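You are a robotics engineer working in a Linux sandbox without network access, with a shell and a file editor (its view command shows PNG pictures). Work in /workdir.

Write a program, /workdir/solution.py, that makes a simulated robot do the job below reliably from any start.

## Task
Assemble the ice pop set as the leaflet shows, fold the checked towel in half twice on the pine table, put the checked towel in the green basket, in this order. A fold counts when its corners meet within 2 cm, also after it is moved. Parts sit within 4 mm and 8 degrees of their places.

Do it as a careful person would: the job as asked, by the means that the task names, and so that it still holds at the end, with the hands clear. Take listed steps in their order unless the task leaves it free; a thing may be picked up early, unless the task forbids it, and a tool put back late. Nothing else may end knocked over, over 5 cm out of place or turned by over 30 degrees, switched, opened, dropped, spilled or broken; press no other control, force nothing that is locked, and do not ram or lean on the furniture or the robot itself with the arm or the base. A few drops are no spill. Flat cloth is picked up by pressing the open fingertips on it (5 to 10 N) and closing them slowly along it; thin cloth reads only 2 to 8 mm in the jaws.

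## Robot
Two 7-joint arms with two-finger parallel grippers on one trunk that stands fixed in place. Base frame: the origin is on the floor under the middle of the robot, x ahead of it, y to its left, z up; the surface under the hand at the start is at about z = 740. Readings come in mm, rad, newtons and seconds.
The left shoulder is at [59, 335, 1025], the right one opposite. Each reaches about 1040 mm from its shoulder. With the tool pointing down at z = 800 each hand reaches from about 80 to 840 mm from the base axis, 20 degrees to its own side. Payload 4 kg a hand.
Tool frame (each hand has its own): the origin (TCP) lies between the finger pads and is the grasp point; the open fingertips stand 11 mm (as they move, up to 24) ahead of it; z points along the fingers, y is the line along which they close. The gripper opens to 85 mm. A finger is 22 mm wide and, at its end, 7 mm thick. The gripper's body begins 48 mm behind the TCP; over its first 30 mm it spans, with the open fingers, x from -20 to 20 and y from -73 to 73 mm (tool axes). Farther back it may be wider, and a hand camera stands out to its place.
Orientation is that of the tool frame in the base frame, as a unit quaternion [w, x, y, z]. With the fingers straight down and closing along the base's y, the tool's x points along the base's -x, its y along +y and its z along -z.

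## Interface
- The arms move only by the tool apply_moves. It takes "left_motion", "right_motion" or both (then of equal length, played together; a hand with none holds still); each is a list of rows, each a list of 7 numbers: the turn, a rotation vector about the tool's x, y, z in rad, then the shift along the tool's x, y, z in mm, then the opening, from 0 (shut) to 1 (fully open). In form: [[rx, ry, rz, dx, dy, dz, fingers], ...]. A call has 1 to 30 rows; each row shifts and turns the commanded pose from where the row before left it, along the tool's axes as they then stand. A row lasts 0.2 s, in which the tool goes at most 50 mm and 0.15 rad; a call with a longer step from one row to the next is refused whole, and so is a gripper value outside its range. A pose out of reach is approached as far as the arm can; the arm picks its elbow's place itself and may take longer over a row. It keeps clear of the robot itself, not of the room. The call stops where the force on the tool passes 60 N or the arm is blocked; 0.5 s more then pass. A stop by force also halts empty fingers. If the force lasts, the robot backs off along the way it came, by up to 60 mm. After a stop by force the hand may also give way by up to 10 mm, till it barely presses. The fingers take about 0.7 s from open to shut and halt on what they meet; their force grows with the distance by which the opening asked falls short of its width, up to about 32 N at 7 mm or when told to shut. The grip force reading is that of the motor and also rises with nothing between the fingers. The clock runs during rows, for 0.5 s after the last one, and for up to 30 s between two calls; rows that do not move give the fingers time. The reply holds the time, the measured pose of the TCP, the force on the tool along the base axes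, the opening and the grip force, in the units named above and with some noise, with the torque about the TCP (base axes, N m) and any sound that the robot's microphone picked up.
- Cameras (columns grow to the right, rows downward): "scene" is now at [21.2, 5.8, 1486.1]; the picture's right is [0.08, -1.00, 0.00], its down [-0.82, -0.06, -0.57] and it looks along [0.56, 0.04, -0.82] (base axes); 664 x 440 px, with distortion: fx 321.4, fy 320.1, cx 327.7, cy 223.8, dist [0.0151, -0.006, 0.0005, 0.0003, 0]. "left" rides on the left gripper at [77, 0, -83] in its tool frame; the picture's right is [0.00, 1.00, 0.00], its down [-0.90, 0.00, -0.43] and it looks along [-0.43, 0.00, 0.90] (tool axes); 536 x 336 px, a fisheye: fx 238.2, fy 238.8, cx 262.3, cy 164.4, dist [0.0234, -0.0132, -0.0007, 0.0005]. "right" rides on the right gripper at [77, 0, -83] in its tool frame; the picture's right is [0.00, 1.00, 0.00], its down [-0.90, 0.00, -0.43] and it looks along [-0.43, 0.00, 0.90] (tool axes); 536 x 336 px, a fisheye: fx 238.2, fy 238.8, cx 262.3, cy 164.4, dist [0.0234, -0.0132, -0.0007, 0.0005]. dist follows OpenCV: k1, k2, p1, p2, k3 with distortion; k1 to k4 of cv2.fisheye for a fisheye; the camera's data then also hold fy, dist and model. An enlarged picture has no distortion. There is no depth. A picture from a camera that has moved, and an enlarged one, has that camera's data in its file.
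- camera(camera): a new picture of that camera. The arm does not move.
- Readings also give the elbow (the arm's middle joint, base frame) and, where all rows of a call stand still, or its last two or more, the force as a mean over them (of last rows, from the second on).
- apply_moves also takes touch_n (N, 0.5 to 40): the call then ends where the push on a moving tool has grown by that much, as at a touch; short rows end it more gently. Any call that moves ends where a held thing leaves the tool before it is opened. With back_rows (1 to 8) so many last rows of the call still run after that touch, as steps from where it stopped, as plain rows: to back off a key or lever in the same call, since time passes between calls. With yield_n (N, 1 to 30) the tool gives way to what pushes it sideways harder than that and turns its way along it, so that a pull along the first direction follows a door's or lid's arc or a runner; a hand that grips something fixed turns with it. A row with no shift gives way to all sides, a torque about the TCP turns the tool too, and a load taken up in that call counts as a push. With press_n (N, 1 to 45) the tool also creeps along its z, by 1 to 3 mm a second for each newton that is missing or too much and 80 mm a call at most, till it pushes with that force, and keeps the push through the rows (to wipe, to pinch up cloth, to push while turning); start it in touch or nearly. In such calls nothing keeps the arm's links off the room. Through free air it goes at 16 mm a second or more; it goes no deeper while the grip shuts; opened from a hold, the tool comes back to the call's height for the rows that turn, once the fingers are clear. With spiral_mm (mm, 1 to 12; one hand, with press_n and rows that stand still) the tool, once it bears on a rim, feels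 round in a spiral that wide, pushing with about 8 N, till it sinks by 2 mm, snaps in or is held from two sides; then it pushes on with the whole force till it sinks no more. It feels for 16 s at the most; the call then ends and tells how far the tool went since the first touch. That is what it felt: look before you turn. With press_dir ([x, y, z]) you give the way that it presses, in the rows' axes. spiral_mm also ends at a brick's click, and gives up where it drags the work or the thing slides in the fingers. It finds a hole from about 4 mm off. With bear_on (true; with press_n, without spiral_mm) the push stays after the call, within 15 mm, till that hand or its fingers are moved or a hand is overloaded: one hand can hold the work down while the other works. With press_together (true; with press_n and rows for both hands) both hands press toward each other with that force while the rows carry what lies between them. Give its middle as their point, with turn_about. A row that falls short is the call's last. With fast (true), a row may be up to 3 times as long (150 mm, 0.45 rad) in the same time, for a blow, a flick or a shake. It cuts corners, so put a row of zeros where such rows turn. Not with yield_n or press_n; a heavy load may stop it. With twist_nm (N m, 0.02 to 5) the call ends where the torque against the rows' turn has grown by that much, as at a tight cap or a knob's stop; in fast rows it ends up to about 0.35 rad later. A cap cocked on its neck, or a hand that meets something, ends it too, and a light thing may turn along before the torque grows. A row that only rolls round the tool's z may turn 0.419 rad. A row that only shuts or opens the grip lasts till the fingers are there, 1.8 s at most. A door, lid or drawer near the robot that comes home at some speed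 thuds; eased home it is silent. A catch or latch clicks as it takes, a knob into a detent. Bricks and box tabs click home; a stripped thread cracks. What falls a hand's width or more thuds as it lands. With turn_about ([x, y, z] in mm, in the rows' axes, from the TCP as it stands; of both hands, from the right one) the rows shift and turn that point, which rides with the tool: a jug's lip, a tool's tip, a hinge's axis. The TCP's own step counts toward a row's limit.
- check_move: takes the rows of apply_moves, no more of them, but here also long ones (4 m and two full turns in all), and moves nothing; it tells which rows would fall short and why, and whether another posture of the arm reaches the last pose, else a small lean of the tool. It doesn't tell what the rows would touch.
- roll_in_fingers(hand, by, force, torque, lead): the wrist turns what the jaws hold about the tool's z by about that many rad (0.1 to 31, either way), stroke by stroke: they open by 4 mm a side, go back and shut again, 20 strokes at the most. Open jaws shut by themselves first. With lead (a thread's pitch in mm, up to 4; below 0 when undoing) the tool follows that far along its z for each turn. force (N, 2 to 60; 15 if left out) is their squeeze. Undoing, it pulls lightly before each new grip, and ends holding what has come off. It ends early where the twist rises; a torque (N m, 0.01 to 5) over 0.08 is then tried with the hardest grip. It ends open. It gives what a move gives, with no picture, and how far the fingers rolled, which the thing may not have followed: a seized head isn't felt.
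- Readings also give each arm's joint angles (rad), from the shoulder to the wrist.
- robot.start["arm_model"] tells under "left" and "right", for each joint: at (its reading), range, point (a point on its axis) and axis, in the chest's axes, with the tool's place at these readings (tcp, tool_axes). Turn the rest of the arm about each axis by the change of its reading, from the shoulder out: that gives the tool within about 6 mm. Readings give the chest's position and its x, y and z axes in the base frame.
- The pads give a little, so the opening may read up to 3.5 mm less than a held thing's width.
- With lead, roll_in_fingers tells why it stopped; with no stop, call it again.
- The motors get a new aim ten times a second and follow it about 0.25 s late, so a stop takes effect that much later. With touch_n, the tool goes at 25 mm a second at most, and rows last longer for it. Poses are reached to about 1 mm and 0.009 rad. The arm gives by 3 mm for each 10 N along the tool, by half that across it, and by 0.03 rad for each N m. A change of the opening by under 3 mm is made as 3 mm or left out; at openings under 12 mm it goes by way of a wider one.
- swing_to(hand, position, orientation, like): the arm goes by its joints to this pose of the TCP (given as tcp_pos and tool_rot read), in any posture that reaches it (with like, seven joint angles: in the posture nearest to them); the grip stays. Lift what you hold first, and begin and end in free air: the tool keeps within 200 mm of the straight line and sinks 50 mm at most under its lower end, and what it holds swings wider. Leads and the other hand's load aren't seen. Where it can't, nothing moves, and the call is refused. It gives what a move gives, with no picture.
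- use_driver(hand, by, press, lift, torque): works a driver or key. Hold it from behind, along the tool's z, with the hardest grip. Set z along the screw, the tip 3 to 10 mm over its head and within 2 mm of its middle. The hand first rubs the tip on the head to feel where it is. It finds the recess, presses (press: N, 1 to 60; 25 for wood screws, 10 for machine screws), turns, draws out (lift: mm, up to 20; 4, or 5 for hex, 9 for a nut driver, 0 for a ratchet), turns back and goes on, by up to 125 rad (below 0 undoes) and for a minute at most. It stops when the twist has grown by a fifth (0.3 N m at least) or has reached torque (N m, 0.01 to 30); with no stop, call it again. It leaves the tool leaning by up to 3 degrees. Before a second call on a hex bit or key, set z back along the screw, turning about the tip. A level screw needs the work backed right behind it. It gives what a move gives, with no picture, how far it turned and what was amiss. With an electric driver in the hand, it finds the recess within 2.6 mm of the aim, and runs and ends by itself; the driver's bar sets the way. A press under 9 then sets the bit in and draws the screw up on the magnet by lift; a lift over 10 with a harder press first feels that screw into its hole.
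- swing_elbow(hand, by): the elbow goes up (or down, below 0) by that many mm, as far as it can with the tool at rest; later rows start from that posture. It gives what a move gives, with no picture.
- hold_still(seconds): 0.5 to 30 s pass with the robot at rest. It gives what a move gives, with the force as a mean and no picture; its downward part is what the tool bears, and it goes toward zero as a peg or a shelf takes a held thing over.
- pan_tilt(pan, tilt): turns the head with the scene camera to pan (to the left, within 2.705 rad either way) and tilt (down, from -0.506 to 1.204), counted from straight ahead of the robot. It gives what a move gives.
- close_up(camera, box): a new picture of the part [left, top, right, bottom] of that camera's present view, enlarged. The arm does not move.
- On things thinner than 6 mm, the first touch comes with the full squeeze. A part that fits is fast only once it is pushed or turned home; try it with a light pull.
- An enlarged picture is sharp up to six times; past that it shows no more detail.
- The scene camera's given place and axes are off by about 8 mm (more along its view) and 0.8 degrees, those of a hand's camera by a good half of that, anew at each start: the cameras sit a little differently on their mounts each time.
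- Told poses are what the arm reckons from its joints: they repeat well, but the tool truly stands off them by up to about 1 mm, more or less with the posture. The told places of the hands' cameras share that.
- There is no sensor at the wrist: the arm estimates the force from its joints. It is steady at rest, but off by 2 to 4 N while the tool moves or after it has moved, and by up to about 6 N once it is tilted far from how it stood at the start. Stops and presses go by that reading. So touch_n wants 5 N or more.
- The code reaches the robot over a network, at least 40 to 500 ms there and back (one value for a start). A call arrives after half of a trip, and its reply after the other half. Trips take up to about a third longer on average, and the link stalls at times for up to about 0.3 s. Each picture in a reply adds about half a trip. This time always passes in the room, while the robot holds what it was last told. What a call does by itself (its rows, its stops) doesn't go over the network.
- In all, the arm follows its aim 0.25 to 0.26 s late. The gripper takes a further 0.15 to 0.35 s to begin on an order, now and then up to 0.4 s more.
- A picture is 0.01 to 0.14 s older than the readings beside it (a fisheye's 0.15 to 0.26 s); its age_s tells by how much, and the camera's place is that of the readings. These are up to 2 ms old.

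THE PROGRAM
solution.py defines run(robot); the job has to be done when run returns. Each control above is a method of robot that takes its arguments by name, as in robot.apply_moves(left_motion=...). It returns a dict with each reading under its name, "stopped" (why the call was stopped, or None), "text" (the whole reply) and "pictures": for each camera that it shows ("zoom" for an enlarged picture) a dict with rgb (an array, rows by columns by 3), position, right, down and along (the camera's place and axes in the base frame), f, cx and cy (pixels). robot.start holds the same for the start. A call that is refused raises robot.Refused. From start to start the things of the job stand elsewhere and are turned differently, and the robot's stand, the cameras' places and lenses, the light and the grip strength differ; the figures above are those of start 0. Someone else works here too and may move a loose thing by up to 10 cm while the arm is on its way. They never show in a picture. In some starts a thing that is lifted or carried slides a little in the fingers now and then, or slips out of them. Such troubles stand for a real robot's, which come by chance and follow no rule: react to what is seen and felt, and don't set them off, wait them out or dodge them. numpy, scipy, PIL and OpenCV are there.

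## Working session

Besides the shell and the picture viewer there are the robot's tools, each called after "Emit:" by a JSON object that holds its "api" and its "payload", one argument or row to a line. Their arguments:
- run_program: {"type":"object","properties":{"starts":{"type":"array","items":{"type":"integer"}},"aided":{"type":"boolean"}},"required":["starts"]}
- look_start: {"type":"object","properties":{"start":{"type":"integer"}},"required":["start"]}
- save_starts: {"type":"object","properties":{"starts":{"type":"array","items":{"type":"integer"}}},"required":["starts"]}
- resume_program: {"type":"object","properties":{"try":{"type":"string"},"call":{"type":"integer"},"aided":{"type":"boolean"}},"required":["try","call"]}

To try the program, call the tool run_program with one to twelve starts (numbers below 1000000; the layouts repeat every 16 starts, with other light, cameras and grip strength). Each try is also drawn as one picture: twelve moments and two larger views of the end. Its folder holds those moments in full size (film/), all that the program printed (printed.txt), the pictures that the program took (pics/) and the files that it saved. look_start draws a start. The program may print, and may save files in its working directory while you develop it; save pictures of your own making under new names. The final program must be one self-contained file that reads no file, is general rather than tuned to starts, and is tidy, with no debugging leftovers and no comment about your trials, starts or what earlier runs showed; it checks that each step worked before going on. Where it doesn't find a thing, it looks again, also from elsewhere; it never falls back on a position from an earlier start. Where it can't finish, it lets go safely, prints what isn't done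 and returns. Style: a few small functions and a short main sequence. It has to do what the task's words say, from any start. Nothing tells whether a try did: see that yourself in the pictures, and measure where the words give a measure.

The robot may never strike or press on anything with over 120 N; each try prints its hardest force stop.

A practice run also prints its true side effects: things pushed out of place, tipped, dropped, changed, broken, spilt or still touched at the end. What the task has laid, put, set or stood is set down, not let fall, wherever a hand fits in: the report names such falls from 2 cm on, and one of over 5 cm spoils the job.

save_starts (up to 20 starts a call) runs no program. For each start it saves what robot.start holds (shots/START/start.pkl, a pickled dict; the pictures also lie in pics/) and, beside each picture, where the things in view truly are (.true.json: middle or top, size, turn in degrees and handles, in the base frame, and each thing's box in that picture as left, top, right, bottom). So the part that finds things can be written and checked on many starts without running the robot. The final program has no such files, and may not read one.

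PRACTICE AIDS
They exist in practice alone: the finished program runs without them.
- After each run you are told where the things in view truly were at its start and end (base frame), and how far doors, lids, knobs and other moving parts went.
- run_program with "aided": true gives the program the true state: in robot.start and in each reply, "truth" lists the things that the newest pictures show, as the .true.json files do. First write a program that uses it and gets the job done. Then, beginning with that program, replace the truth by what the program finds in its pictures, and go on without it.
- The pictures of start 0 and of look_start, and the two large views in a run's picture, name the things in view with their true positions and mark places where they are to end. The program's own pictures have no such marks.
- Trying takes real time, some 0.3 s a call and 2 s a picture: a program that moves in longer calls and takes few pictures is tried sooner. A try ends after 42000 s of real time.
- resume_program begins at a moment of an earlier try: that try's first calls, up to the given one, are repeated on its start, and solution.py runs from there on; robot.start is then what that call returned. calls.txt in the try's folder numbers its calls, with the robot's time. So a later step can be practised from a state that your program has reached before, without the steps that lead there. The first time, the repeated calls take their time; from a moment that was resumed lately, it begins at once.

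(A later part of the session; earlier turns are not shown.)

```bash
cd /workdir && cat dev/hooks.py dev/c3.py dev/v1.py dev/s2.py dev/rel.py dev/tags.py o.sh; python3 dev/rel.py 017
```

```text
# ================= dev hooks
import pickle, builtins, traceback, time
np.set_printoptions(suppress=True,linewidth=200,precision=2)
_f=open('out.txt','w')
def say(*a): builtins.print(*a,file=_f,flush=True)
LOG=[]; TAG=['']; TRUTH=[None]; RIG=[None]
def tag(t): TAG[0]=t
def layout(robot):
    K=np.array([[349,328],[307,303],[406,126],[264,204],[359,257],[314,304],[307,282],[326,301],[378,357],[297,289],[363,212],[276,319],[306,298],[319,228],[382,342],[414,252]])
    r=[t for t in robot.start['truth'] if 'rack' in t['name']][0]
    return int(np.argmin(norm(K-np.array(r['centre'][:2]))))
_call=Rig.call
def _c(self,control,**k):
    RIG[0]=self
    try: r=_call(self,control,**k)
    except self.robot.Refused as e:
        say('REFUSED',control,str(e)[:200]); raise
    if r.get('truth'): TRUTH[0]=r['truth']
    if control=='check_move':
        if 'every row is in reach' not in r['text']: say('  check:',r['text'][:230].replace('\n',' '))
    elif 'left_tcp_pos' in r:
        extra=[l for l in r['text'].split('\n') if l and not any(l.startswith(a) for a in ['time_s','left_','right_','chest','head','stops so far']) and 'allow a turn' not in l and not(TAG[0]=='lower' and 'as much as was asked' in l)]
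        hs=[h for h in SIDE if h+'_motion' in k or k.get('hand')==h]
        for h in hs:
            if VERBOSE or extra or control!='apply_moves':
                say(f"  {r['time_s']:.1f}",TAG[0],control[:5],h[0],np.round(r[h+'_tcp_pos'],1),'F',r[h+'_ft_force'],'w',r[h+'_gripper_width'],r[h+'_grip_force'],'q',np.round(r[h+'_joint angles'],1),' '.join(extra)[:160])
    return r
Rig.call=_c
VERBOSE=False
_look=Rig.look
def _l(self,camera,point,radius):
    v=_look(self,camera,point,radius)
    LOG.append(dict(tag=TAG[0],camera=camera,point=np.array(point),radius=radius,png=cv2.imencode('.jpg',v.rgb[...,::-1],[cv2.IMWRITE_JPEG_QUALITY,97,cv2.IMWRITE_JPEG_SAMPLING_FACTOR,cv2.IMWRITE_JPEG_SAMPLING_FACTOR_444])[1],jpg=True,f=v.f,centre=v.centre,eye=v.told_eye,axes=v.told_axes,mount=v.mount,error=self.error[camera].copy(),
        hands={h:(*self.pose(h),self.width(h)) for h in SIDE},elbows={h:self.state[h+'_elbow'] for h in SIDE},t=self.state['time_s'],truth=TRUTH[0]))
    return v
Rig.look=_l
def now(): return RIG[0].state['time_s'] if RIG[0] else 0
def desc(t):
    if t is None: return 'None'
    T=[u for u in TRUTH[0] or [] if t.kind in u['name'] and ('stick' in u['name'])==(t.kind in STICKS) and 'centre' in u]; e=''
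    if T:
        u=min(T,key=lambda u:norm(t.p-u['centre'])); d=t.p-u['centre']+(25.5*UP if t.kind=='rack' else 0); e=f" e{d[0]:.1f},{d[1]:.1f},{d[2]:.1f} T{u.get('tilt',0):.0f}"
    return f"{t.kind[:3]} {t.p[0]:.0f},{t.p[1]:.0f},{t.p[2]:.0f} t{np.degrees(np.arccos(np.clip(t.axis[2],-1,1))):.0f} s{t.seen*100:.0f}"+e
def wrap(name,show=None):
    f=globals()[name]
    def g(*a,**k):
        old=TAG[0]; TAG[0]=name; n=len(LOG)
        try: r=f(*a,**k)
        except Mishap as e:
            if not getattr(e,'said',0): say(f'{now():.0f} !! MISHAP in',name,e); e.said=1
            raise
        finally: TAG[0]=old
        if show:
            s=show(r,*a,**k)
            if s: say(f'{now():.0f} #{len(LOG)}',name,s)
        return r
    globals()[name]=g
FITS=[]
_fit=fit
def fit(thing,views,others=(),reaches=COARSE):
    r=_fit(thing,views,others,reaches); FITS.append(r); del FITS[:-14]; return r
deg=lambda R:np.degrees(np.arccos(-R[2,2]))
BENCH=[]
def _stock(b,views):
    BENCH.append((len(LOG),[(t.kind,t.p,t.R,t.seen) for t in [b.rack,b.board,*b.loose]],list(b.filled),b.clutter.astype(np.float32)))
    return f"filled {b.filled} "+' | '.join(desc(t) for t in [b.rack,*b.loose])
wrap('calibrate',lambda r,*a:f'{r:.2f}'); wrap('survey'); wrap('first_survey'); wrap('take_stock',_stock)
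wrap('measure',lambda r,*a:desc(r)+' '+'/'.join(f'{t.seen*100:.0f}' for t in FITS[-2*len(a[1]):][1::2]))
wrap('is_seated',lambda r,s,v,o:(f"{r} {desc(FITS[-1])} dev {deviation(FITS[-1],s)[0]:.1f}" if len(v)==3 or FITS[-1].seen>.15 else ''))
wrap('pick_up',lambda r,rig,b,p:f"{r} {p.part.kind} seat {p.seat} c{p.cost:.1f} {deg(p.pick[1]):.0f}>{deg(p.place[1]):.0f} w{p.hold.width:.0f}:{rig.width('left')} g{rig.state['left_grip_force']}")
wrap('held_part',lambda r,rig,k,h,o:f"slid {r[1].p-h.p} {np.degrees(turn_of(h.R.T@r[1].R)).round()}")
wrap('lower',lambda r,rig,pose,d:f"{r} d{rig.pose('left')[0]-pose[0]} F{rig.force('left')}")
wrap('put_down',lambda r,rig,b,p:desc(b.rack)); wrap('transfer'); wrap('track_rack'); wrap('set_aside'); wrap('withdraw')
def run(robot):
    TRUTH[0]=robot.start.get('truth')
    try: job(robot)
    except Exception: say(traceback.format_exc()); builtins.print('EXC')
    say('END',now())
    pickle.dump(RIG[0].error,open('err.pkl','wb')); pickle.dump(LOG,open('log.pkl','wb')); pickle.dump(BENCH,open('bench.pkl','wb'))

# ================= cloth logging
def T(name): return [t for t in TRUTH[0] or [] if t['name']==name]
def gaps(name):
    for t in T('checked towel'):
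        C=np.array(t['own_corners']); d=lambda i,j:int(norm(C[i]-C[j]))
        return f"{name} GAPS {[d(*p) for p in[(0,3),(1,2),(0,1),(3,2),(0,2),(1,3)]]} open {t.get('lies_open')} top {int(t['top_z'])}"
    return name
def snap(rig,name,point,r=260,cam='scene'):
    old=TAG[0]; tag(name); rig.look(cam,np.array(point,float),r); tag(old)
def shs(s): return f"{s.length:.0f}x{s.width:.0f} at {s.corner[0]:.0f},{s.corner[1]:.0f} yaw {np.degrees(np.arctan2(s.far[1],s.far[0])):.1f}"
wrap('see_towel',lambda r,*a:gaps(shs(sheet_of(r[1]))))
wrap('check_unmoved'); wrap('fold_lengthwise'); wrap('fold_crosswise'); wrap('lay_in_basket'); wrap('drag'); wrap('let_go',lambda r,*a:'')
wrap('bring_over_edge',lambda r,*a:shs(r[1])); wrap('find_edge',lambda r,*a:f'{r:.0f}'); wrap('find_basket',lambda r,*a:shs(r))
wrap('take_end',lambda r,rig,v,e,s,t:f"slant {s} w {rig.width('right')}")
_moved=has_moved
def has_moved(a,b):
    red=red_checks(b); say('  moved',round(np.sum(red&~ndimage.binary_dilation(red_checks(a),iterations=3))/max(red.sum(),1),3),red.sum()); return _moved(a,b)
_press=Rig.press
def _p(self,ways,openings,force):
    _press(self,ways,openings,force); say('  press',[(self.width(h),self.force(h).tolist(),round(self.pose(h)[0][2],1)) for h in ways])
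Rig.press=_p
_grip=Rig.grip
def _g(self,hand,*o):
    if hand=='right' and SNAPS: snap(self,'release',self.aim[hand][0],150)
    return _grip(self,hand,*o)
Rig.grip=_g
_go=Rig.go
def _go2(self,hand,*poses,**k):
    if SNAPS and TAG[0]=='take_end' and self.opening[hand]==0: snap(self,'flat',self.aim[hand][0],70,'right')
    return _go(self,hand,*poses,**k)
Rig.go=_go2
SNAPS=True
def job(robot):
    global BEND,FOLDING_BACK,GRIP_LINE
    rig=Rig(robot); L=layout(robot)
    k=[2,4,3,15,5,8,10,11,12,13,6,7].index(L)
    BEND=[15,15,0,25][k%4]; GRIP_LINE=[60,70][k//2%2]
    low=k%3==1
    if low: FOLDING_BACK=[(220,213,85),(136,176,80),(79,106,75),(37,53,60),(11,28,42),(0,20,30)]
    say('BEND',BEND,'GRIP',GRIP_LINE,'low' if low else 'J')
    first_survey(rig)
    fold_twice(rig); stow(rig)
def job(robot):
    rig=Rig(robot)
    assemble(rig)
    cross_to(rig,viewpoint(np.array([520.,560,1170]),PARTS_AREA,1.57)); rig.look('scene',PARTS_AREA,300)
"""rel.py RUN [starts]: own corners as (across, outward, z): 1-2 and 0-3 while a strip, 1,2,3 from 0 once folded"""
import sys; sys.path.insert(0,'/workdir/dev')
from data import *
import glob
run=sys.argv[1]
for d in sorted(glob.glob(f'/workdir/runs/{run}_start*'),key=start_of):
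    s=start_of(d)
    if len(sys.argv)>2 and str(s) not in sys.argv[2].split(',') or not os.path.exists(d+'/log.pkl'): continue
    L=pickle.load(open(d+'/log.pkl','rb')); out=[]; last=None
    for e in L:
        t=[t for t in e['truth'] or [] if t['name']=='checked towel']
        if not t or e['tag'] not in ('see_towel','flat','fold_crosswise'): continue
        C=np.array(t[0]['own_corners']); R=np.eye(3)
        if t[0].get('lies_open',0)>.8 or (last is not None and abs(C-last).max()<3): continue
        last=C
        if C[0,0]>620:
            a=np.radians([t for t in truth(s) if t['name']=='towel basket'][0]['yaw']+90); R=S.turn(S.UP*a)
        C=C@R*[1,-1,1]; f=lambda v:','.join(str(int(round(x))) for x in v)
        big=max(S.norm(a-b) for a in C for b in C)
        if big<150: out.append(f"{e['tag'][:4]} "+' '.join(f(C[k]-C[0]) for k in (1,2,3))+f" [{big:.0f}]")
        elif e['tag']=='fold_crosswise': out.append(f"B {f(C[3]-C[0])}")
        else: out.append(f"{e['tag'][:4]} {f(C[1]-C[2])}"+(f" ({f(C[3]-C[0])})" if not out else ''))
    print(s,open(d+'/out.txt').readline().strip()[:40],'|',' | '.join(out))
"""tags.py OUT NCOL run:tag[:k] ... ; run like 013_start4 ; tag may be comma list"""
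import sys; sys.path.insert(0,'/workdir/dev')
from data import *
ims=[];lab=[]
for a in sys.argv[3:]:
    runs,tags=a.split(':')
    n,starts=runs.split('_')
    for s in starts.split(','):
        L=pickle.load(open(f'/workdir/runs/{n}_start{s}/log.pkl','rb'))
        for t in tags.split(','):
            t,_,k=t.partition('#')
            es=[e for e in L if e['tag']==t]
            for e in (es[int(k):][:1] if k else es):
                ims.append(cv2.imdecode(e['png'],1)[...,::-1]); lab.append(f'{s} {t}')
sheet(sys.argv[1],ims,int(sys.argv[2]),labels=lab)
#!/bin/bash
# o.sh RUN [width]: compact out.txt of all starts of a run
cd /workdir; date; for d in $(ls -dv runs/$1_*); do echo "== $d"; grep -vE '^Traceback|^  File|^    |^$|^END' $d/out.txt | sed "s/, /,/g; s/'//g" | cut -c1-${2:-200}; done
82 BEND 15 GRIP 60 J | see_ -45,-4,6 (41,3,0) | see_ -46,-1,17 | flat -45,-3,-2 | B -2,-7,7 | see_ -3,-5,10 43,8,2 -3,-7,2 [48] | see_ -4,-4,12 43,5,2 -3,-7,4 [49] | flat -5,-6,12 42,1,12 -4,-7,3 [48] | see_ -4,-8,8 41,4,3 -3,-7,2 [46]
83 BEND 0 GRIP 70 J | see_ -10,-5,2 (5,2,-1) | see_ -10,-2,11 | flat -10,-4,6 | B 0,-7,1 | see_ 1,-5,5 12,8,2 0,-7,2 [19] | see_ 0,-5,5 12,7,2 -1,-7,2 [19] | see_ -3,-9,4 10,5,3 -3,-6,1 [19]
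84 BEND 15 GRIP 60 low | see_ -236,-15,4 (-1,-14,-2)
85 BEND 15 GRIP 60 low | see_ -2,-4,6 (3,1,-2) | see_ -1,-1,15 | flat -7,-4,2 | B 1,-2,2 | see_ 2,-1,9 10,7,2 1,-2,2 [13] | see_ 6,0,10 11,6,1 0,-2,2 [14] | flat 6,-2,11 11,5,5 1,-3,1 [13] | see_ 6,-4,9 11,2,2 0,-1,2 [12]
86 BEND 0 GRIP 70 low | see_ -2,-3,4 (2,2,-2) | see_ -2,1,14 | flat -3,-2,9 | B -2,-7,1 | see_ -3,-5,7 2,4,0 -2,-7,1 [12] | see_ -4,-5,7 1,4,0 -3,-7,1 [12] | see_ -6,-8,7 -2,1,1 -3,-6,1 [12]
87 BEND 25 GRIP 70 J | see_ -4,-3,5 (3,2,-2) | see_ -4,-1,14 | flat -5,-5,6 | B -1,-6,1 | see_ -3,-1,8 4,9,0 -2,-6,2 [16] | see_ -3,-1,8 4,9,0 -1,-6,2 [16] | flat -4,-2,9 3,8,9 -1,-5,0 [16] | see_ -5,0,8 1,11,1 -3,-3,1 [15]
88 BEND 15 GRIP 60 J | see_ -6,-5,6 (2,2,-2) | see_ -5,-2,17 | flat -6,-5,7 | B 6,-5,2 | see_ 0,-7,9 6,2,2 6,-5,2 [13] | see_ -1,-6,15 6,3,5 5,-4,5 [16] | flat -1,-8,9 5,0,10 6,-6,2 [12] | see_ -2,-11,8 6,0,3 5,-5,2 [14]
90 BEND 0 GRIP 70 J | see_ -1,-4,7 (2,2,-2) | see_ -1,-1,17 | flat -2,-3,13 | B 18,-2,2 | see_ -1,-11,8 3,1,1 14,-2,2 [18] | see_ 2,-9,9 2,0,2 13,-3,2 [14] | see_ 2,-8,16 3,0,2 13,-3,3 [18] | flat 1,-9,13 3,0,2 13,-3,4 [16] | see_ -1,-14,9 1,-2,2 12,-2,2 [19]
91 BEND 25 GRIP 70 low | see_ -2,-5,6 (3,2,-2) | see_ -3,-1,17 | flat -7,-5,7 | B 5,0,2 | see_ 1,-6,10 6,-1,3 5,0,2 [12] | see_ 1,-4,17 6,-1,4 5,1,1 [17] | flat -1,-7,10 4,-3,6 5,-1,4 [12] | see_ -2,-4,10 3,0,2 4,3,1 [13]
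92 BEND 15 GRIP 60 J | see_ -2,-5,6 (2,1,-2) | see_ -2,-1,16 | flat -3,-5,5 | B 1,-4,2 | see_ -2,-5,10 2,5,2 1,-4,2 [13] | see_ -3,-4,13 2,5,4 1,-4,5 [14] | flat -4,-6,11 2,3,6 1,-5,2 [13] | see_ -3,-7,9 2,2,2 0,-2,2 [13]
93 BEND 15 GRIP 60 J | see_ -30,16,1 (296,62,0) | see_ -36,-1,2
95 BEND 25 GRIP 70 J | see_ -50,-4,4 (42,2,0) | see_ -51,-1,16 | flat -51,-6,10 | B 0,-8,8 | see_ 1,-9,8 13,4,3 -1,-7,1 [18] | see_ 1,-9,12 12,4,3 -2,-7,4 [19] | flat -1,-10,11 12,2,10 -2,-7,3 [18] | see_ -3,-14,9 12,2,3 -3,-5,1 [23]
```

```bash
cd /workdir && for s in 82 95 84 83 85; do echo == $s; head -22 runs/017_start$s/out.txt | cut -c1-220; done
```

```text
== 82
BEND 15 GRIP 60 J
76 #14 calibrate 0.16
96 #15 find_edge -578
96 #17 see_towel 475x315 at 360,-497 yaw -1.3 GAPS [315, 307, 490, 493, 582, 580] open 0.99 top 756
  moved 0.0 20320
  press [(56.9, [-1.0, 0.8, 6.7], np.float64(761.4)), (56.5, [-2.2, -0.2, 6.1], np.float64(761.3))]
  press [(2.5, [-0.9, -0.2, 6.3], np.float64(765.8)), (2.5, [0.5, -0.2, 6.2], np.float64(766.1))]
133 #20 see_towel 496x159 at 419,-537 yaw 0.0 GAPS [41, 45, 497, 498, 503, 495] open 0.51 top 757
133 #22 see_towel 496x159 at 419,-537 yaw 0.0 GAPS [41, 45, 497, 498, 503, 495] open 0.51 top 757
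  moved 0.0 11256
  press [(75.6, [-1.4, 1.3, 6.1], np.float64(757.4))]
  press [(76.0, [1.6, 4.2, 8.3], np.float64(756.1))]
  146.8 see_towel apply r [ 478.1 -539.4  818. ] F [-0.8, 0.0, 0.3] w 74.9 0.0 q [-0.5  0.7  0.   1.8 -0.   0.7 -1.1] stopped in row 3 (right hand): the held thing left the tool; the commanded pose is now the measured on
152 #25 see_towel 466x157 at 402,-569 yaw -2.4 GAPS [42, 49, 496, 494, 497, 496] open 0.51 top 755
152 #25 bring_over_edge 162x99 at 408,-605 yaw 0.0
  moved 0.0 11626
168 #27 take_end slant 15 w 2.9
195 #31 see_towel 247x158 at 384,-548 yaw -3.3 GAPS [7, 48, 11, 48, 43, 8] open 0.26 top 769
195 #33 see_towel 246x158 at 384,-548 yaw -3.6 GAPS [7, 48, 11, 48, 43, 8] open 0.26 top 769
195 #34 find_basket 314x214 at 788,-326 yaw -26.1
  moved 0.0 4520
  press [(75.6, [1.2, 0.7, 6.8], np.float64(758.8))]
== 95
BEND 25 GRIP 70 J
64 #14 calibrate 0.24
83 #15 find_edge -526
83 #17 see_towel 476x315 at 352,-458 yaw -0.0 GAPS [314, 307, 490, 493, 582, 580] open 0.96 top 756
  moved 0.0 19154
  press [(56.4, [1.9, 0.4, 2.5], np.float64(762.3)), (56.7, [0.6, -0.3, 6.6], np.float64(761.0))]
  press [(4.8, [-0.2, 0.9, 7.2], np.float64(765.7)), (5.1, [1.9, -1.8, 6.8], np.float64(765.7))]
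120 #20 see_towel 495x159 at 416,-484 yaw 0.0 GAPS [42, 50, 496, 498, 502, 495] open 0.51 top 759
120 #22 see_towel 495x159 at 416,-484 yaw 0.0 GAPS [42, 50, 496, 498, 502, 495] open 0.51 top 759
  moved 0.0 10487
  press [(76.8, [-1.3, -1.2, 9.0], np.float64(756.3))]
  press [(77.7, [1.6, 2.4, 9.2], np.float64(755.7))]
  130.6 see_towel apply r [ 479.  -487.6  809.4] F [1.4, -1.8, -0.7] w 75.3 0.0 q [-0.3  0.6  0.   1.8 -0.   0.7 -1.2] stopped in row 3 (right hand): the held thing left the tool; the commanded pose is now the measured o
134 #25 see_towel 465x158 at 403,-518 yaw -1.8 GAPS [42, 53, 497, 494, 499, 496] open 0.51 top 759
134 #25 bring_over_edge 164x100 at 409,-554 yaw 0.6
  moved 0.0 10979
148 #27 take_end slant 10 w 2.7
172 #31 see_towel 251x160 at 398,-503 yaw -0.7 GAPS [7, 18, 12, 17, 13, 7] open 0.26 top 766
172 #33 see_towel 251x160 at 398,-503 yaw -0.7 GAPS [7, 18, 12, 17, 13, 7] open 0.26 top 766
172 #34 find_basket 314x214 at 900,-337 yaw 23.3
  moved 0.0 4422
  press [(77.1, [-2.3, 0.2, 9.6], np.float64(757.5))]
== 84
BEND 15 GRIP 60 low
  16.7 first_survey swing l [ 428.8  260.1 1099.8] F [1.5, 0.1, 4.2] w 85.2 0.1 q [ 0.6  0.   0.2  1.7  0.2  1.2 -2.8] 
65 #14 calibrate 0.56
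84 #15 find_edge -526
84 #17 see_towel 474x314 at 321,-460 yaw -2.4 GAPS [314, 307, 490, 493, 582, 580] open 0.97 top 756
  moved 0.0 19149
  press [(56.4, [0.5, -0.4, 3.0], np.float64(764.6)), (57.2, [-1.8, 1.6, 8.0], np.float64(761.6))]
  press [(2.8, [0.8, -0.6, 8.0], np.float64(764.2)), (5.6, [-1.4, 1.5, 7.1], np.float64(766.2))]
  104.4 fold_lengthwise apply l [495.9  -5.6 914.8] F [1.1, -0.9, 1.6] w 2.8 4.9 q [ 0.6  0.7 -0.1  1.3  0.   1.1 -2.2] stopped in row 6 (right hand): the held thing left the tool; the commanded pose is now the measured 
  104.4 fold_lengthwise apply r [ 477.5 -452.9  914.8] F [-0.1, 1.4, -0.3] w 0.0 17.8 q [-0.1  0.4  0.3  1.8 -0.1  1.  -1.2] stopped in row 6 (right hand): the held thing left the tool; the commanded pose is now the meas
104 !! MISHAP in fold_lengthwise the hands were stopped (stopped in row 6 (right hand): the held thing left the tool; the commanded pose is now the measured one)
124 #21 see_towel 413x198 at 355,-415 yaw -8.5 GAPS [14, 236, 446, 463, 449, 459] open 0.55 top 789
Traceback (most recent call last):
  File "solution.py", line 1639, in run
    try: job(robot)
         ~~~^^^^^^^
  File "solution.py", line 1685, in job
    fold_twice(rig); stow(rig)
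    ~~~~~~~~~~^^^^^
  File "solution.py", line 1556, in fold_twice
    handle_towel(rig, rig.edge, fold_lengthwise, FLAT, lambda points: sheet_of(points).measures(*STRIP))
    ~~~~~~~~~~~~^^^^^^^^^^^^^^^^^^^^^^^^^^^^^^^^^^^^^^^^^^^^^^^^^^^^^^^^^^^^^^^^^^^^^^^^^^^^^^^^^^^^^^^^
== 83
BEND 0 GRIP 70 J
62 #14 calibrate 0.32
81 #15 find_edge -527
81 #17 see_towel 475x316 at 211,-468 yaw -1.2 GAPS [315, 307, 490, 493, 582, 580] open 0.98 top 756
  moved 0.003 20776
  press [(56.7, [-1.4, 0.4, 7.6], np.float64(760.9)), (56.4, [-1.9, 0.2, 1.9], np.float64(761.3))]
  press [(4.8, [1.9, -0.8, 5.9], np.float64(765.6)), (4.8, [-0.6, 3.2, 8.7], np.float64(765.5))]
116 #20 see_towel 497x164 at 365,-485 yaw -0.2 GAPS [5, 11, 495, 498, 500, 493] open 0.52 top 759
116 #22 see_towel 497x164 at 366,-486 yaw -0.0 GAPS [5, 11, 495, 498, 500, 493] open 0.52 top 759
  moved 0.009 12047
  press [(75.9, [-0.9, 0.6, 9.5], np.float64(756.4))]
  press [(76.5, [-0.7, 2.5, 9.2], np.float64(756.1))]
  125.7 see_towel apply r [ 444.9 -489.6  811. ] F [-0.9, 0.8, 0.3] w 74.7 0.0 q [-0.2  0.6  0.3  1.9 -0.3  0.6 -0.9] stopped in row 3 (right hand): the held thing left the tool; the commanded pose is now the measured on
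130 #25 see_towel 465x164 at 366,-519 yaw -1.8 GAPS [5, 15, 497, 496, 499, 494] open 0.51 top 759
130 #25 bring_over_edge 164x100 at 369,-554 yaw 0.0
  moved 0.0 11888
143 #27 take_end slant 25 w 2.7
167 #31 see_towel 255x160 at 342,-507 yaw -4.3 GAPS [7, 17, 7, 19, 14, 3] open 0.26 top 766
167 #33 see_towel 255x160 at 342,-507 yaw -4.2 GAPS [7, 17, 7, 19, 14, 3] open 0.26 top 766
167 #34 find_basket 314x214 at 612,-355 yaw -0.7
  moved 0.0 4962
  press [(75.9, [-0.6, 0.8, 8.4], np.float64(758.2))]
== 85
BEND 15 GRIP 60 low
51 #14 calibrate 0.28
70 #15 find_edge -478
70 #17 see_towel 475x316 at 272,-445 yaw 1.3 GAPS [315, 307, 489, 493, 583, 579] open 0.98 top 756
  moved 0.0 19977
  press [(57.1, [-0.4, 0.7, 5.9], np.float64(761.1)), (55.9, [2.3, 0.0, 0.2], np.float64(762.8))]
  press [(3.6, [-0.5, 0.5, 6.9], np.float64(766.0)), (2.9, [1.2, 0.4, 7.0], np.float64(766.0))]
105 #20 see_towel 494x157 at 417,-451 yaw 0.0 GAPS [3, 7, 495, 498, 499, 494] open 0.52 top 755
105 #22 see_towel 494x157 at 416,-451 yaw -0.2 GAPS [3, 7, 495, 498, 499, 494] open 0.52 top 755
  moved 0.0 10342
  press [(76.0, [0.1, -0.7, 6.1], np.float64(756.5))]
  press [(75.6, [1.3, 0.1, 10.6], np.float64(756.4))]
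  113.7 see_towel apply r [ 478.9 -439.9  802.5] F [1.9, 0.5, -0.6] w 75.6 0.1 q [-0.2  0.6  0.1  1.9 -0.1  0.6 -1.2] stopped in row 2 (right hand): the held thing left the tool; the commanded pose is now the measured on
118 #25 see_towel 461x156 at 395,-467 yaw -3.4 GAPS [3, 15, 492, 492, 493, 491] open 0.51 top 750
118 #25 bring_over_edge 164x99 at 397,-503 yaw -1.4
  moved 0.0 10342
129 #27 take_end slant 10 w 2.9
153 #31 see_towel 249x157 at 387,-448 yaw -2.6 GAPS [3, 13, 9, 12, 12, 7] open 0.26 top 767
153 #33 see_towel 249x158 at 387,-448 yaw -2.5 GAPS [3, 13, 9, 12, 12, 7] open 0.26 top 767
153 #34 find_basket 314x214 at 653,-274 yaw -4.0
  moved 0.0 4384
  press [(75.6, [2.2, 2.4, 5.3], np.float64(759.8))]
```

```bash
cd /workdir && python3 dev/tags.py m.png 4 017_82,95,84:see_towel#1,check_unmoved#0,see_towel#3,see_towel#5 && ls runs/017_start82 runs/017_start82/film
```

```text
runs/017_start82:
bench.pkl
calls.txt
err.pkl
film
film.png
log.pkl
out.txt
pics
printed.txt
solution.py

runs/017_start82/film:
00_0s.png
01_15s.png
02_35s.png
03_47s.png
04_66s.png
05_96s.png
06_115s.png
07_139s.png
08_168s.png
09_188s.png
10_223s.png
11_259s.png
```

View /workdir/pics/m.png

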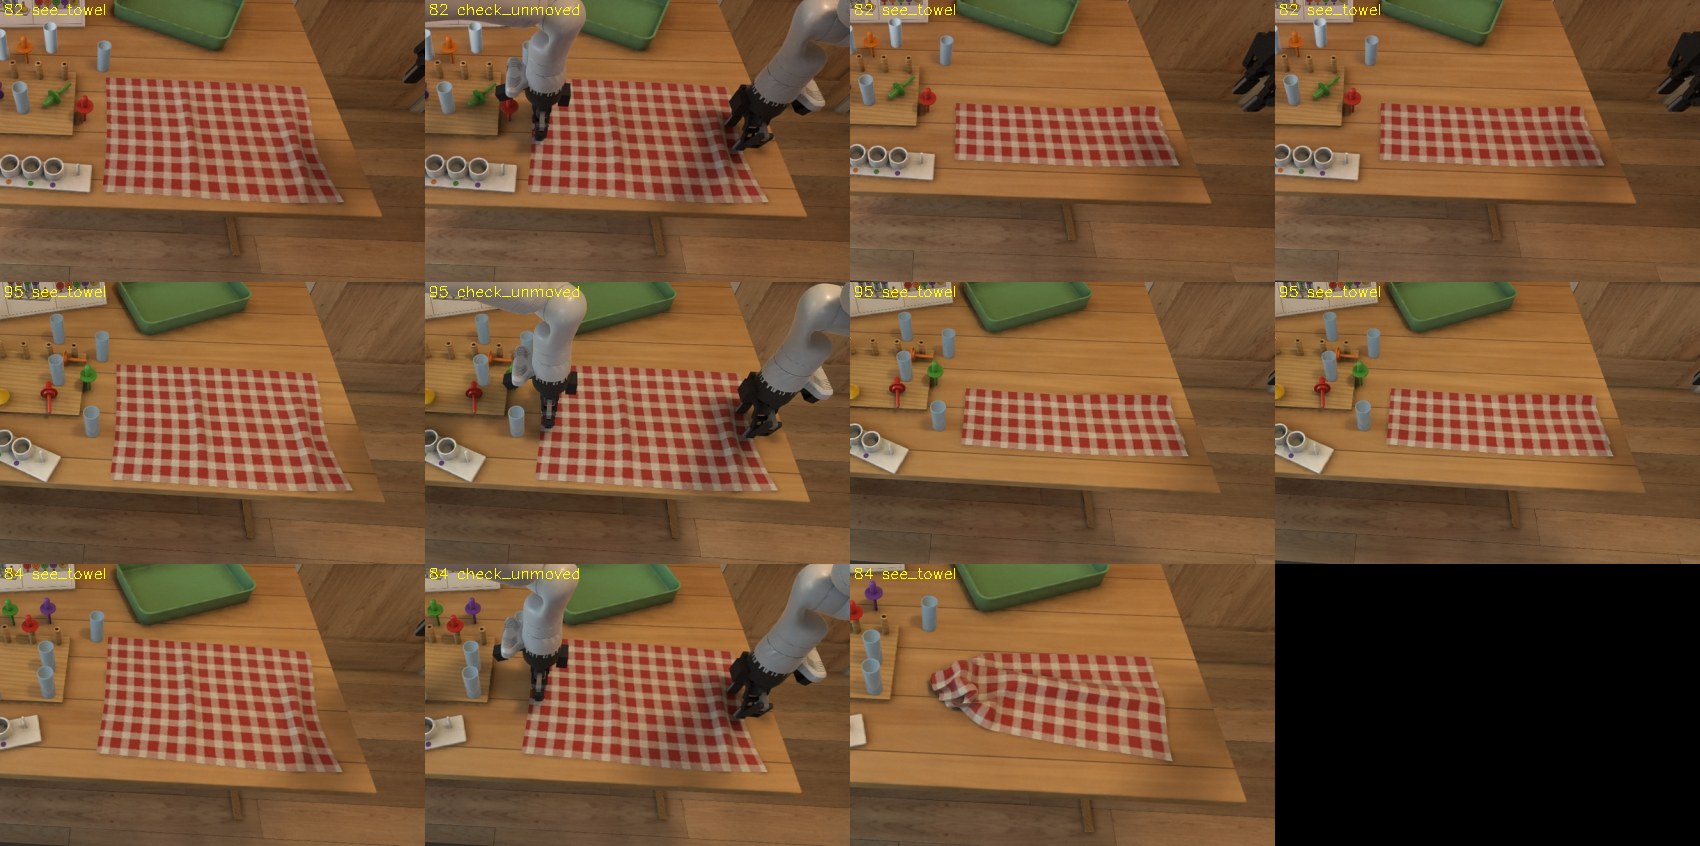

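```bash
cd /workdir && python3 dev/rel.py 016 | cut -c1-110; grep -H "see_towel 4[67]" runs/016_*/out.txt | grep "open 0.9\|open 1" | cut -c6-100; for r in 015 014 013; do echo $r; grep -H -i "gaps" runs/${r}_*/out.txt | grep -i "open 0.5" | awk -F: '!s[$1]++' | cut -c6-130; done; grep -n "def fold1" -A32 dev/cloth.py | head -60
```

```text
64 TAUT 462 GRIP 70 J | see_ -4,-3,5 (3,2,-2) | see_ -5,-1,14 | flat -5,-3,9 | B -4,-6,1 | see_ -7,-1,8 0,11,0
65 TAUT 452 GRIP 70 J | see_ -3,-4,5 (2,3,-2) | see_ -3,-1,14 | flat -3,-4,9 | B -2,-7,1 | see_ -4,-2,8 0,8,0 
66 TAUT 462 GRIP 70 ramp | see_ -5,-3,6 (3,4,-2) | see_ -5,0,13 | flat -6,-3,10 | B 1,-5,2 | see_ -15,-95,5 -1
74 TAUT 452 GRIP 60 J | see_ -2,-5,6 (3,2,-2) | see_ -3,-1,15 | flat -3,-4,11 | B -3,-8,1 | see_ -6,-4,9 -1,7,
75 TAUT 462 GRIP 70 ramp | see_ -2,-3,7 (3,0,-2) | see_ -2,1,17 | flat -2,-1,13 | B -2,-6,1 | see_ -3,1,11 3,1
77 TAUT 462 GRIP 70 J | see_ -292,90,3 (-6,21,0)
78 TAUT 462 GRIP 60 J | see_ -6,-2,5 (5,2,-2) | see_ -5,0,14 | flat -6,-3,9 | B -2,-5,1 | see_ -6,3,7 1,11,0 -
79 TAUT 452 GRIP 70 J | see_ -2,-4,6 (2,1,-2) | see_ -2,-1,17 | flat -2,-3,12 | B -2,-7,1 | see_ -7,-8,9 -3,4,
016_start64/out.txt:68 #17 see_towel 476x317 at 274,-320 yaw 3.7 GAPS [314, 306, 490, 492, 583,
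016_start65/out.txt:94 #17 see_towel 475x316 at 268,-431 yaw 2.7 GAPS [315, 307, 489, 492, 583,
016_start66/out.txt:87 #17 see_towel 476x315 at 359,-498 yaw -1.3 GAPS [315, 307, 490, 493, 582
016_start74/out.txt:84 #17 see_towel 477x317 at 292,-450 yaw -5.3 GAPS [315, 307, 490, 493, 582
016_start75/out.txt:65 #17 see_towel 476x316 at 225,-355 yaw 0.9 GAPS [314, 307, 490, 494, 583,
016_start77/out.txt:82 #17 see_towel 477x315 at 285,-462 yaw 3.7 GAPS [314, 306, 489, 492, 582,
016_start78/out.txt:84 #17 see_towel 474x316 at 307,-380 yaw -3.9 GAPS [314, 306, 489, 492, 582
016_start79/out.txt:89 #17 see_towel 476x315 at 351,-458 yaw -0.0 GAPS [314, 307, 490, 493, 582
015
015_start0/out.txt:101 slid GAPS [3, 35, 488, 474, 476, 486] open 0.5 top 767 rel [[56, -485, -21], [24, -475, -34], [2, -2, 
015_start1/out.txt:103 fold1 GAPS [4, 10, 494, 494, 499, 490] open 0.5 top 762 rel [[25, -494, 4], [33, -498, -1], [2, -4, -1
015_start10/out.txt:94 fold1 GAPS [3, 7, 493, 497, 499, 492] open 0.5 top 756 rel [[-43, -492, 3], [-42, -498, -2], [2, -2, -
015_start11/out.txt:114 fold1 GAPS [5, 8, 496, 498, 501, 493] open 0.51 top 760 rel [[13, -496, 3], [18, -501, -2], [4, -3, -
015_start15/out.txt:115 fold1 GAPS [4, 8, 496, 498, 500, 494] open 0.51 top 755 rel [[4, -496, 5], [5, -500, -2], [3, -2, -2]
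015_start2/out.txt:118 fold1 GAPS [4, 8, 495, 497, 500, 492] open 0.51 top 758 rel [[-3, -495, 5], [-4, -500, -2], [3, -3, -2
015_start3/out.txt:111 fold1 GAPS [3, 6, 490, 495, 494, 491] open 0.5 top 759 rel [[-7, -490, 4], [-5, -494, -1], [3, 1, -1]]
015_start4/out.txt:122 fold1 GAPS [5, 8, 495, 497, 499, 493] open 0.51 top 756 rel [[-20, -495, 5], [-20, -499, -2], [5, -2, 
015_start5/out.txt:125 fold1 GAPS [4, 9, 495, 498, 501, 492] open 0.51 top 758 rel [[12, -495, 4], [15, -501, -2], [2, -3, -2
015_start6/out.txt:105 fold1 GAPS [4, 8, 495, 498, 501, 492] open 0.51 top 759 rel [[-9, -495, 3], [-7, -501, -2], [2, -3, -2
015_start7/out.txt:114 fold1 GAPS [4, 7, 496, 498, 501, 493] open 0.51 top 757 rel [[-1, -496, 3], [1, -501, -2], [2, -3, -2]
015_start9/out.txt:97 fold1 GAPS [4, 7, 494, 497, 499, 492] open 0.51 top 757 rel [[40, -493, 3], [42, -498, -2], [4, -2, -2]
014
014_start0/out.txt:38 fold1 GAPS [3, 8, 495, 498, 500, 493] open 0.5 top 758 rel [[36, -494, 5], [36, -499, -2], [2, -2, -2]]
014_start1/out.txt:44 fold1 GAPS [4, 7, 495, 497, 499, 493] open 0.5 top 757 rel [[25, -495, 3], [28, -499, -2], [3, -2, -2]]
014_start10/out.txt:38 fold1 GAPS [4, 8, 495, 497, 500, 492] open 0.51 top 757 rel [[-39, -494, 5], [-41, -499, -2], [2, -3, 
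014_start11/out.txt:40 fold1 GAPS [5, 8, 495, 498, 500, 493] open 0.51 top 757 rel [[14, -495, 5], [14, -500, -2], [5, -2, -2
014_start15/out.txt:48 fold1 GAPS [29, 8, 495, 477, 500, 472] open 0.51 top 753 rel [[4, -495, 7], [3, -500, 0], [19, -23, 0]
014_start2/out.txt:42 fold1 GAPS [4, 8, 495, 497, 500, 492] open 0.51 top 758 rel [[-6, -495, 5], [-7, -500, -2], [2, -3, -2]
014_start3/out.txt:44 fold1 GAPS [17, 8, 489, 495, 495, 489] open 0.51 top 760 rel [[-11, -489, -12], [-7, -495, -17], [-1, 0
014_start4/out.txt:49 fold1 GAPS [4, 7, 495, 497, 500, 492] open 0.51 top 757 rel [[-20, -495, 3], [-18, -500, -2], [3, -3, -
014_start5/out.txt:47 slid GAPS [10, 16, 495, 493, 496, 492] open 0.5 top 760 rel [[5, -495, -6], [16, -496, -18], [10, -3, -
014_start6/out.txt:40 fold1 GAPS [4, 8, 496, 498, 501, 493] open 0.51 top 758 rel [[-8, -496, 3], [-4, -501, -2], [3, -3, -2]
014_start7/out.txt:40 fold1 GAPS [4, 7, 496, 498, 501, 493] open 0.51 top 759 rel [[-2, -496, 3], [1, -501, -2], [2, -3, -2]]
014_start9/out.txt:36 fold1 GAPS [4, 9, 494, 498, 500, 492] open 0.5 top 759 rel [[40, -493, 4], [43, -499, -2], [4, -2, -2]]
013
013_start0/out.txt:33 fold1 GAPS [4, 8, 495, 498, 500, 493] open 0.5 top 757 rel [[38, -494, 5], [38, -499, -2], [3, -2, -2]]
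013_start1/out.txt:38 fold1 GAPS [3, 9, 494, 497, 500, 491] open 0.5 top 759 rel [[25, -494, 4], [30, -500, -1], [2, -3, -1]]
013_start10/out.txt:33 fold1 GAPS [3, 8, 494, 497, 500, 491] open 0.51 top 761 rel [[-41, -493, 4], [-40, -499, -2], [1, -3, 
013_start11/out.txt:38 fold1 GAPS [5, 8, 496, 499, 501, 494] open 0.51 top 758 rel [[13, -496, 5], [14, -501, -2], [5, -2, -2
013_start15/out.txt:46 fold1 GAPS [3, 8, 495, 498, 500, 493] open 0.5 top 756 rel [[3, -495, 5], [1, -500, -2], [2, -2, -2]]
013_start2/out.txt:46 fold1 GAPS [4, 8, 496, 497, 500, 493] open 0.51 top 755 rel [[-6, -496, 5], [-6, -500, -2], [2, -3, -2]
013_start3/out.txt:46 fold1 GAPS [14, 9, 489, 496, 496, 489] open 0.51 top 760 rel [[-11, -489, -12], [-6, -496, -17], [-1, 0
013_start4/out.txt:47 fold1 GAPS [6, 8, 495, 497, 501, 491] open 0.51 top 758 rel [[-22, -495, 3], [-20, -501, -2], [4, -4, -
013_start6/out.txt:47 fold1 GAPS [4, 7, 495, 498, 500, 493] open 0.51 top 760 rel [[-4, -495, 3], [-1, -500, -2], [3, -2, -2]
013_start7/out.txt:44 fold1 GAPS [4, 7, 495, 498, 500, 493] open 0.51 top 756 rel [[-5, -495, 3], [-3, -500, -2], [3, -2, -2]
013_start9/out.txt:35 fold1 GAPS [5, 10, 494, 498, 501, 491] open 0.51 top 760 rel [[38, -493, 4], [42, -500, -2], [4, -3, -2
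31:def fold1(rig):
32-    m,u,v,L,W=sheet_now()
33-    G={h:(m+v*SIDE[h]*(L/2-17),frame(-UP,u*SIDE[h])) for h in SIDE}
34-    for h in ('right','left'): rig.opening[h]=56; rig.travel(h,shifted(G[h],UP*210))
35-    together(rig,[{h:tipped(P+UP*9,R,56) for h,(P,R) in G.items()}])
36-    press(rig,SIDE,[56]*6,7); press(rig,SIDE,[42,28,14,0,0,0],7)
37-    say('pinch w',[rig.width(h) for h in SIDE])
38-    s0=np.clip(560-m[0],40,135)
39-    def at(s,z,a=0): return {h:tipped(P+v*SIDE[h]*4+u*(s0+s)+UP*(z+1),turn(v*np.radians(a))@R) for h,(P,R) in G.items()}
40-    together(rig,[at(-s0,175),at(-280,170),at(-270,160),at(-190,125),at(-35,25,15),at(0,12,15)],28)
41-    rig.follow({h:[rig.aim[h]]*2 for h in SIDE},[30,30])
42-    together(rig,[{h:backed(rig.aim[h],50) for h in SIDE},{h:(backed(rig.aim[h],50)[0]+UP*130,G[h][1]) for h in SIDE}],30)
43-    resync(rig,*SIDE)
44-    together(rig,[{'left':(np.array([380,560,1080.]),G['left'][1]),'right':shifted(rig.aim['right'],[-50,-60,0])}])
45-    snap(rig,'fold1',m,300)
46-def slide(rig,edge,over,x,force=9):
47-    """drags the piece so that its right end overhangs"""
48-    m,u,v,L,W=sheet_now()
49-    inset=over+35; S=m-v*(L/2-inset); w=75
50-    R=frame(-UP,-u); goal=np.array([x,edge-over+inset,TABLE])
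51-    rig.opening['right']=w
52-    rig.travel('right',(S+UP*110,R)); rig.go('right',tipped(S+UP*11,R,w))
53-    press(rig,['right'],[w]*6,force)
54-    z=UP*(rig.aim['right'][0][2]-TABLE); z0=rig.pose('right')[0][2]
55-    rig.move('right',(goal+z,frame(-UP,[-1,0,0])),step=20,press_n=force); say('  slide F',rig.force('right'),'z',z0,rig.pose('right')[0][2])
56-    resync(rig,'right'); up=shifted(rig.aim['right'],UP*120)
57-    rig.move('right',up) or rig.go('right',up); resync(rig,'right')
58-    rig.go('right',shifted(rig.aim['right'],[0,edge-130-goal[1],60]))
59-    snap(rig,'slid',goal+[0,60,0],230)
60-    m,u,v,L1,W=sheet_now(); say('  over',round(edge-(m+v*(L1/2-L))[1],1),'yaw',np.degrees(np.arctan2(u[1],u[0])).round(1),'L,W',round(L),round(L1),round(W))
61-    return m+v*(L1-L)/2,u,v,L,W
62-def edge_frame(u,slant,pitch):
63-    v=np.cross(UP,u)
```

```bash
cd /workdir && diff <(sed -n '/^def fold_lengthwise/,/^def drag/p' runs/016_start66/solution.py) <(sed -n '/^def fold_lengthwise/,/^def drag/p' runs/017_start82/solution.py); for r in 016_start66 016_start79 016_start68 017_start82 017_start95 017_start84; do echo $r; grep -m2 press runs/$r/out.txt; done; grep -h -A1 "moved" runs/01[67]_*/out.txt | grep -c press;  for d in runs/01[67]_*; do grep -m2 press $d/out.txt | tail -1 | sed 's/np.float64//g' | sed "s/^/${d:5}/"; done; tail -12 runs/017_start82/calls.txt | head -3;  grep -n "" runs/017_start82/calls.txt | sed -n 45,62p | cut -c1-150
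```

```text
30,31c30
<     rig.go_together(*[{hand: shifted(backed(rig.aim[hand], 50), rise * UP) for hand in SIDE} for rise in (0, 130)],
<                     step=30)
---
>     rig.go_together({hand: backed(rig.aim[hand], 50) for hand in SIDE}, holding(20, 195), step=30)
016_start66
  press [(56.8, [0.2, 0.7, 8.0], np.float64(761.1)), (56.8, [-1.5, -0.4, 7.6], np.float64(761.1))]
  press [(2.4, [0.2, -2.4, 6.8], np.float64(765.4)), (3.2, [1.3, -0.3, 7.1], np.float64(765.5))]
016_start79
  press [(56.7, [-2.1, 0.6, 5.6], np.float64(761.4)), (57.0, [-2.6, 1.2, 8.3], np.float64(760.9))]
  press [(4.9, [-0.5, -0.9, 5.8], np.float64(765.8)), (4.5, [-0.2, 0.9, 7.0], np.float64(765.6))]
016_start68
017_start82
  press [(56.9, [-1.0, 0.8, 6.7], np.float64(761.4)), (56.5, [-2.2, -0.2, 6.1], np.float64(761.3))]
  press [(2.5, [-0.9, -0.2, 6.3], np.float64(765.8)), (2.5, [0.5, -0.2, 6.2], np.float64(766.1))]
017_start95
  press [(56.4, [1.9, 0.4, 2.5], np.float64(762.3)), (56.7, [0.6, -0.3, 6.6], np.float64(761.0))]
  press [(4.8, [-0.2, 0.9, 7.2], np.float64(765.7)), (5.1, [1.9, -1.8, 6.8], np.float64(765.7))]
017_start84
  press [(56.4, [0.5, -0.4, 3.0], np.float64(764.6)), (57.2, [-1.8, 1.6, 8.0], np.float64(761.6))]
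  press [(2.8, [0.8, -0.6, 8.0], np.float64(764.2)), (5.6, [-1.4, 1.5, 7.1], np.float64(766.2))]
65
016_start64  press [(2.9, [-0.5, 0.6, 8.1], (765.8)), (2.3, [-0.2, -0.5, 8.6], (765.5))]
016_start65  press [(5.3, [-0.2, 0.6, 6.6], (765.7)), (6.4, [-0.8, 1.8, 7.1], (765.6))]
016_start66  press [(2.4, [0.2, -2.4, 6.8], (765.4)), (3.2, [1.3, -0.3, 7.1], (765.5))]
016_start74  press [(2.4, [-1.6, -0.7, 5.9], (765.8)), (4.3, [1.0, -0.4, 6.5], (764.9))]
016_start75  press [(4.3, [-1.4, -0.3, 7.4], (766.2)), (3.6, [0.6, -0.4, 7.3], (765.6))]
016_start77  press [(12.5, [-1.2, 0.7, 4.5], (765.8)), (12.5, [0.3, -0.6, 1.1], (764.5))]
016_start78  press [(2.4, [1.8, -2.9, 5.8], (765.9)), (2.8, [0.9, -0.1, 6.9], (765.7))]
016_start79  press [(4.9, [-0.5, -0.9, 5.8], (765.8)), (4.5, [-0.2, 0.9, 7.0], (765.6))]
017_start82  press [(2.5, [-0.9, -0.2, 6.3], (765.8)), (2.5, [0.5, -0.2, 6.2], (766.1))]
017_start83  press [(4.8, [1.9, -0.8, 5.9], (765.6)), (4.8, [-0.6, 3.2, 8.7], (765.5))]
017_start84  press [(2.8, [0.8, -0.6, 8.0], (764.2)), (5.6, [-1.4, 1.5, 7.1], (766.2))]
017_start85  press [(3.6, [-0.5, 0.5, 6.9], (766.0)), (2.9, [1.2, 0.4, 7.0], (766.0))]
017_start86  press [(4.8, [1.3, -0.2, 6.9], (765.9)), (5.2, [1.1, -1.2, 6.4], (765.8))]
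017_start87  press [(2.4, [-0.8, 0.2, 6.6], (765.4)), (2.4, [-0.8, 0.5, 6.8], (765.5))]
017_start88  press [(2.8, [0.4, 0.8, 6.2], (765.5)), (2.4, [-1.9, 0.6, 6.7], (765.6))]
017_start90  press [(2.9, [1.4, -1.4, 5.9], (765.2)), (4.3, [1.1, -0.9, 6.9], (766.0))]
017_start91  press [(2.4, [-1.4, -1.0, 6.1], (765.7)), (2.4, [0.4, 0.7, 9.0], (765.6))]
017_start92  press [(2.5, [0.9, -0.7, 6.2], (765.2)), (2.5, [-0.3, -0.7, 6.9], (765.3))]
017_start93  press [(32.5, [0.0, -0.3, 6.7], (765.0)), (2.4, [-0.6, 0.6, 8.5], (765.6))]
017_start95  press [(4.8, [-0.2, 0.9, 7.2], (765.7)), (5.1, [1.9, -1.8, 6.8], (765.7))]
128 239.3 s check_move
129 244.8 s apply_moves
130 245.3 s close_up
45:45 92.5 s check_move
46:46 95.6 s apply_moves
47:47 96.0 s close_up
48:48 96.7 s close_up
49:49 97.4 s close_up
50:50 98.2 s check_move
51:51 100.3 s apply_moves
52:52 100.8 s check_move
53:53 104.9 s apply_moves
54:54 106.8 s apply_moves
55:55 107.2 s close_up
56:56 109.7 s apply_moves
57:57 114.6 s apply_moves
58:58 121.5 s apply_moves
59:59 123.4 s apply_moves
60:60 125.9 s apply_moves
61:61 126.3 s check_move
62:62 130.6 s apply_moves
```

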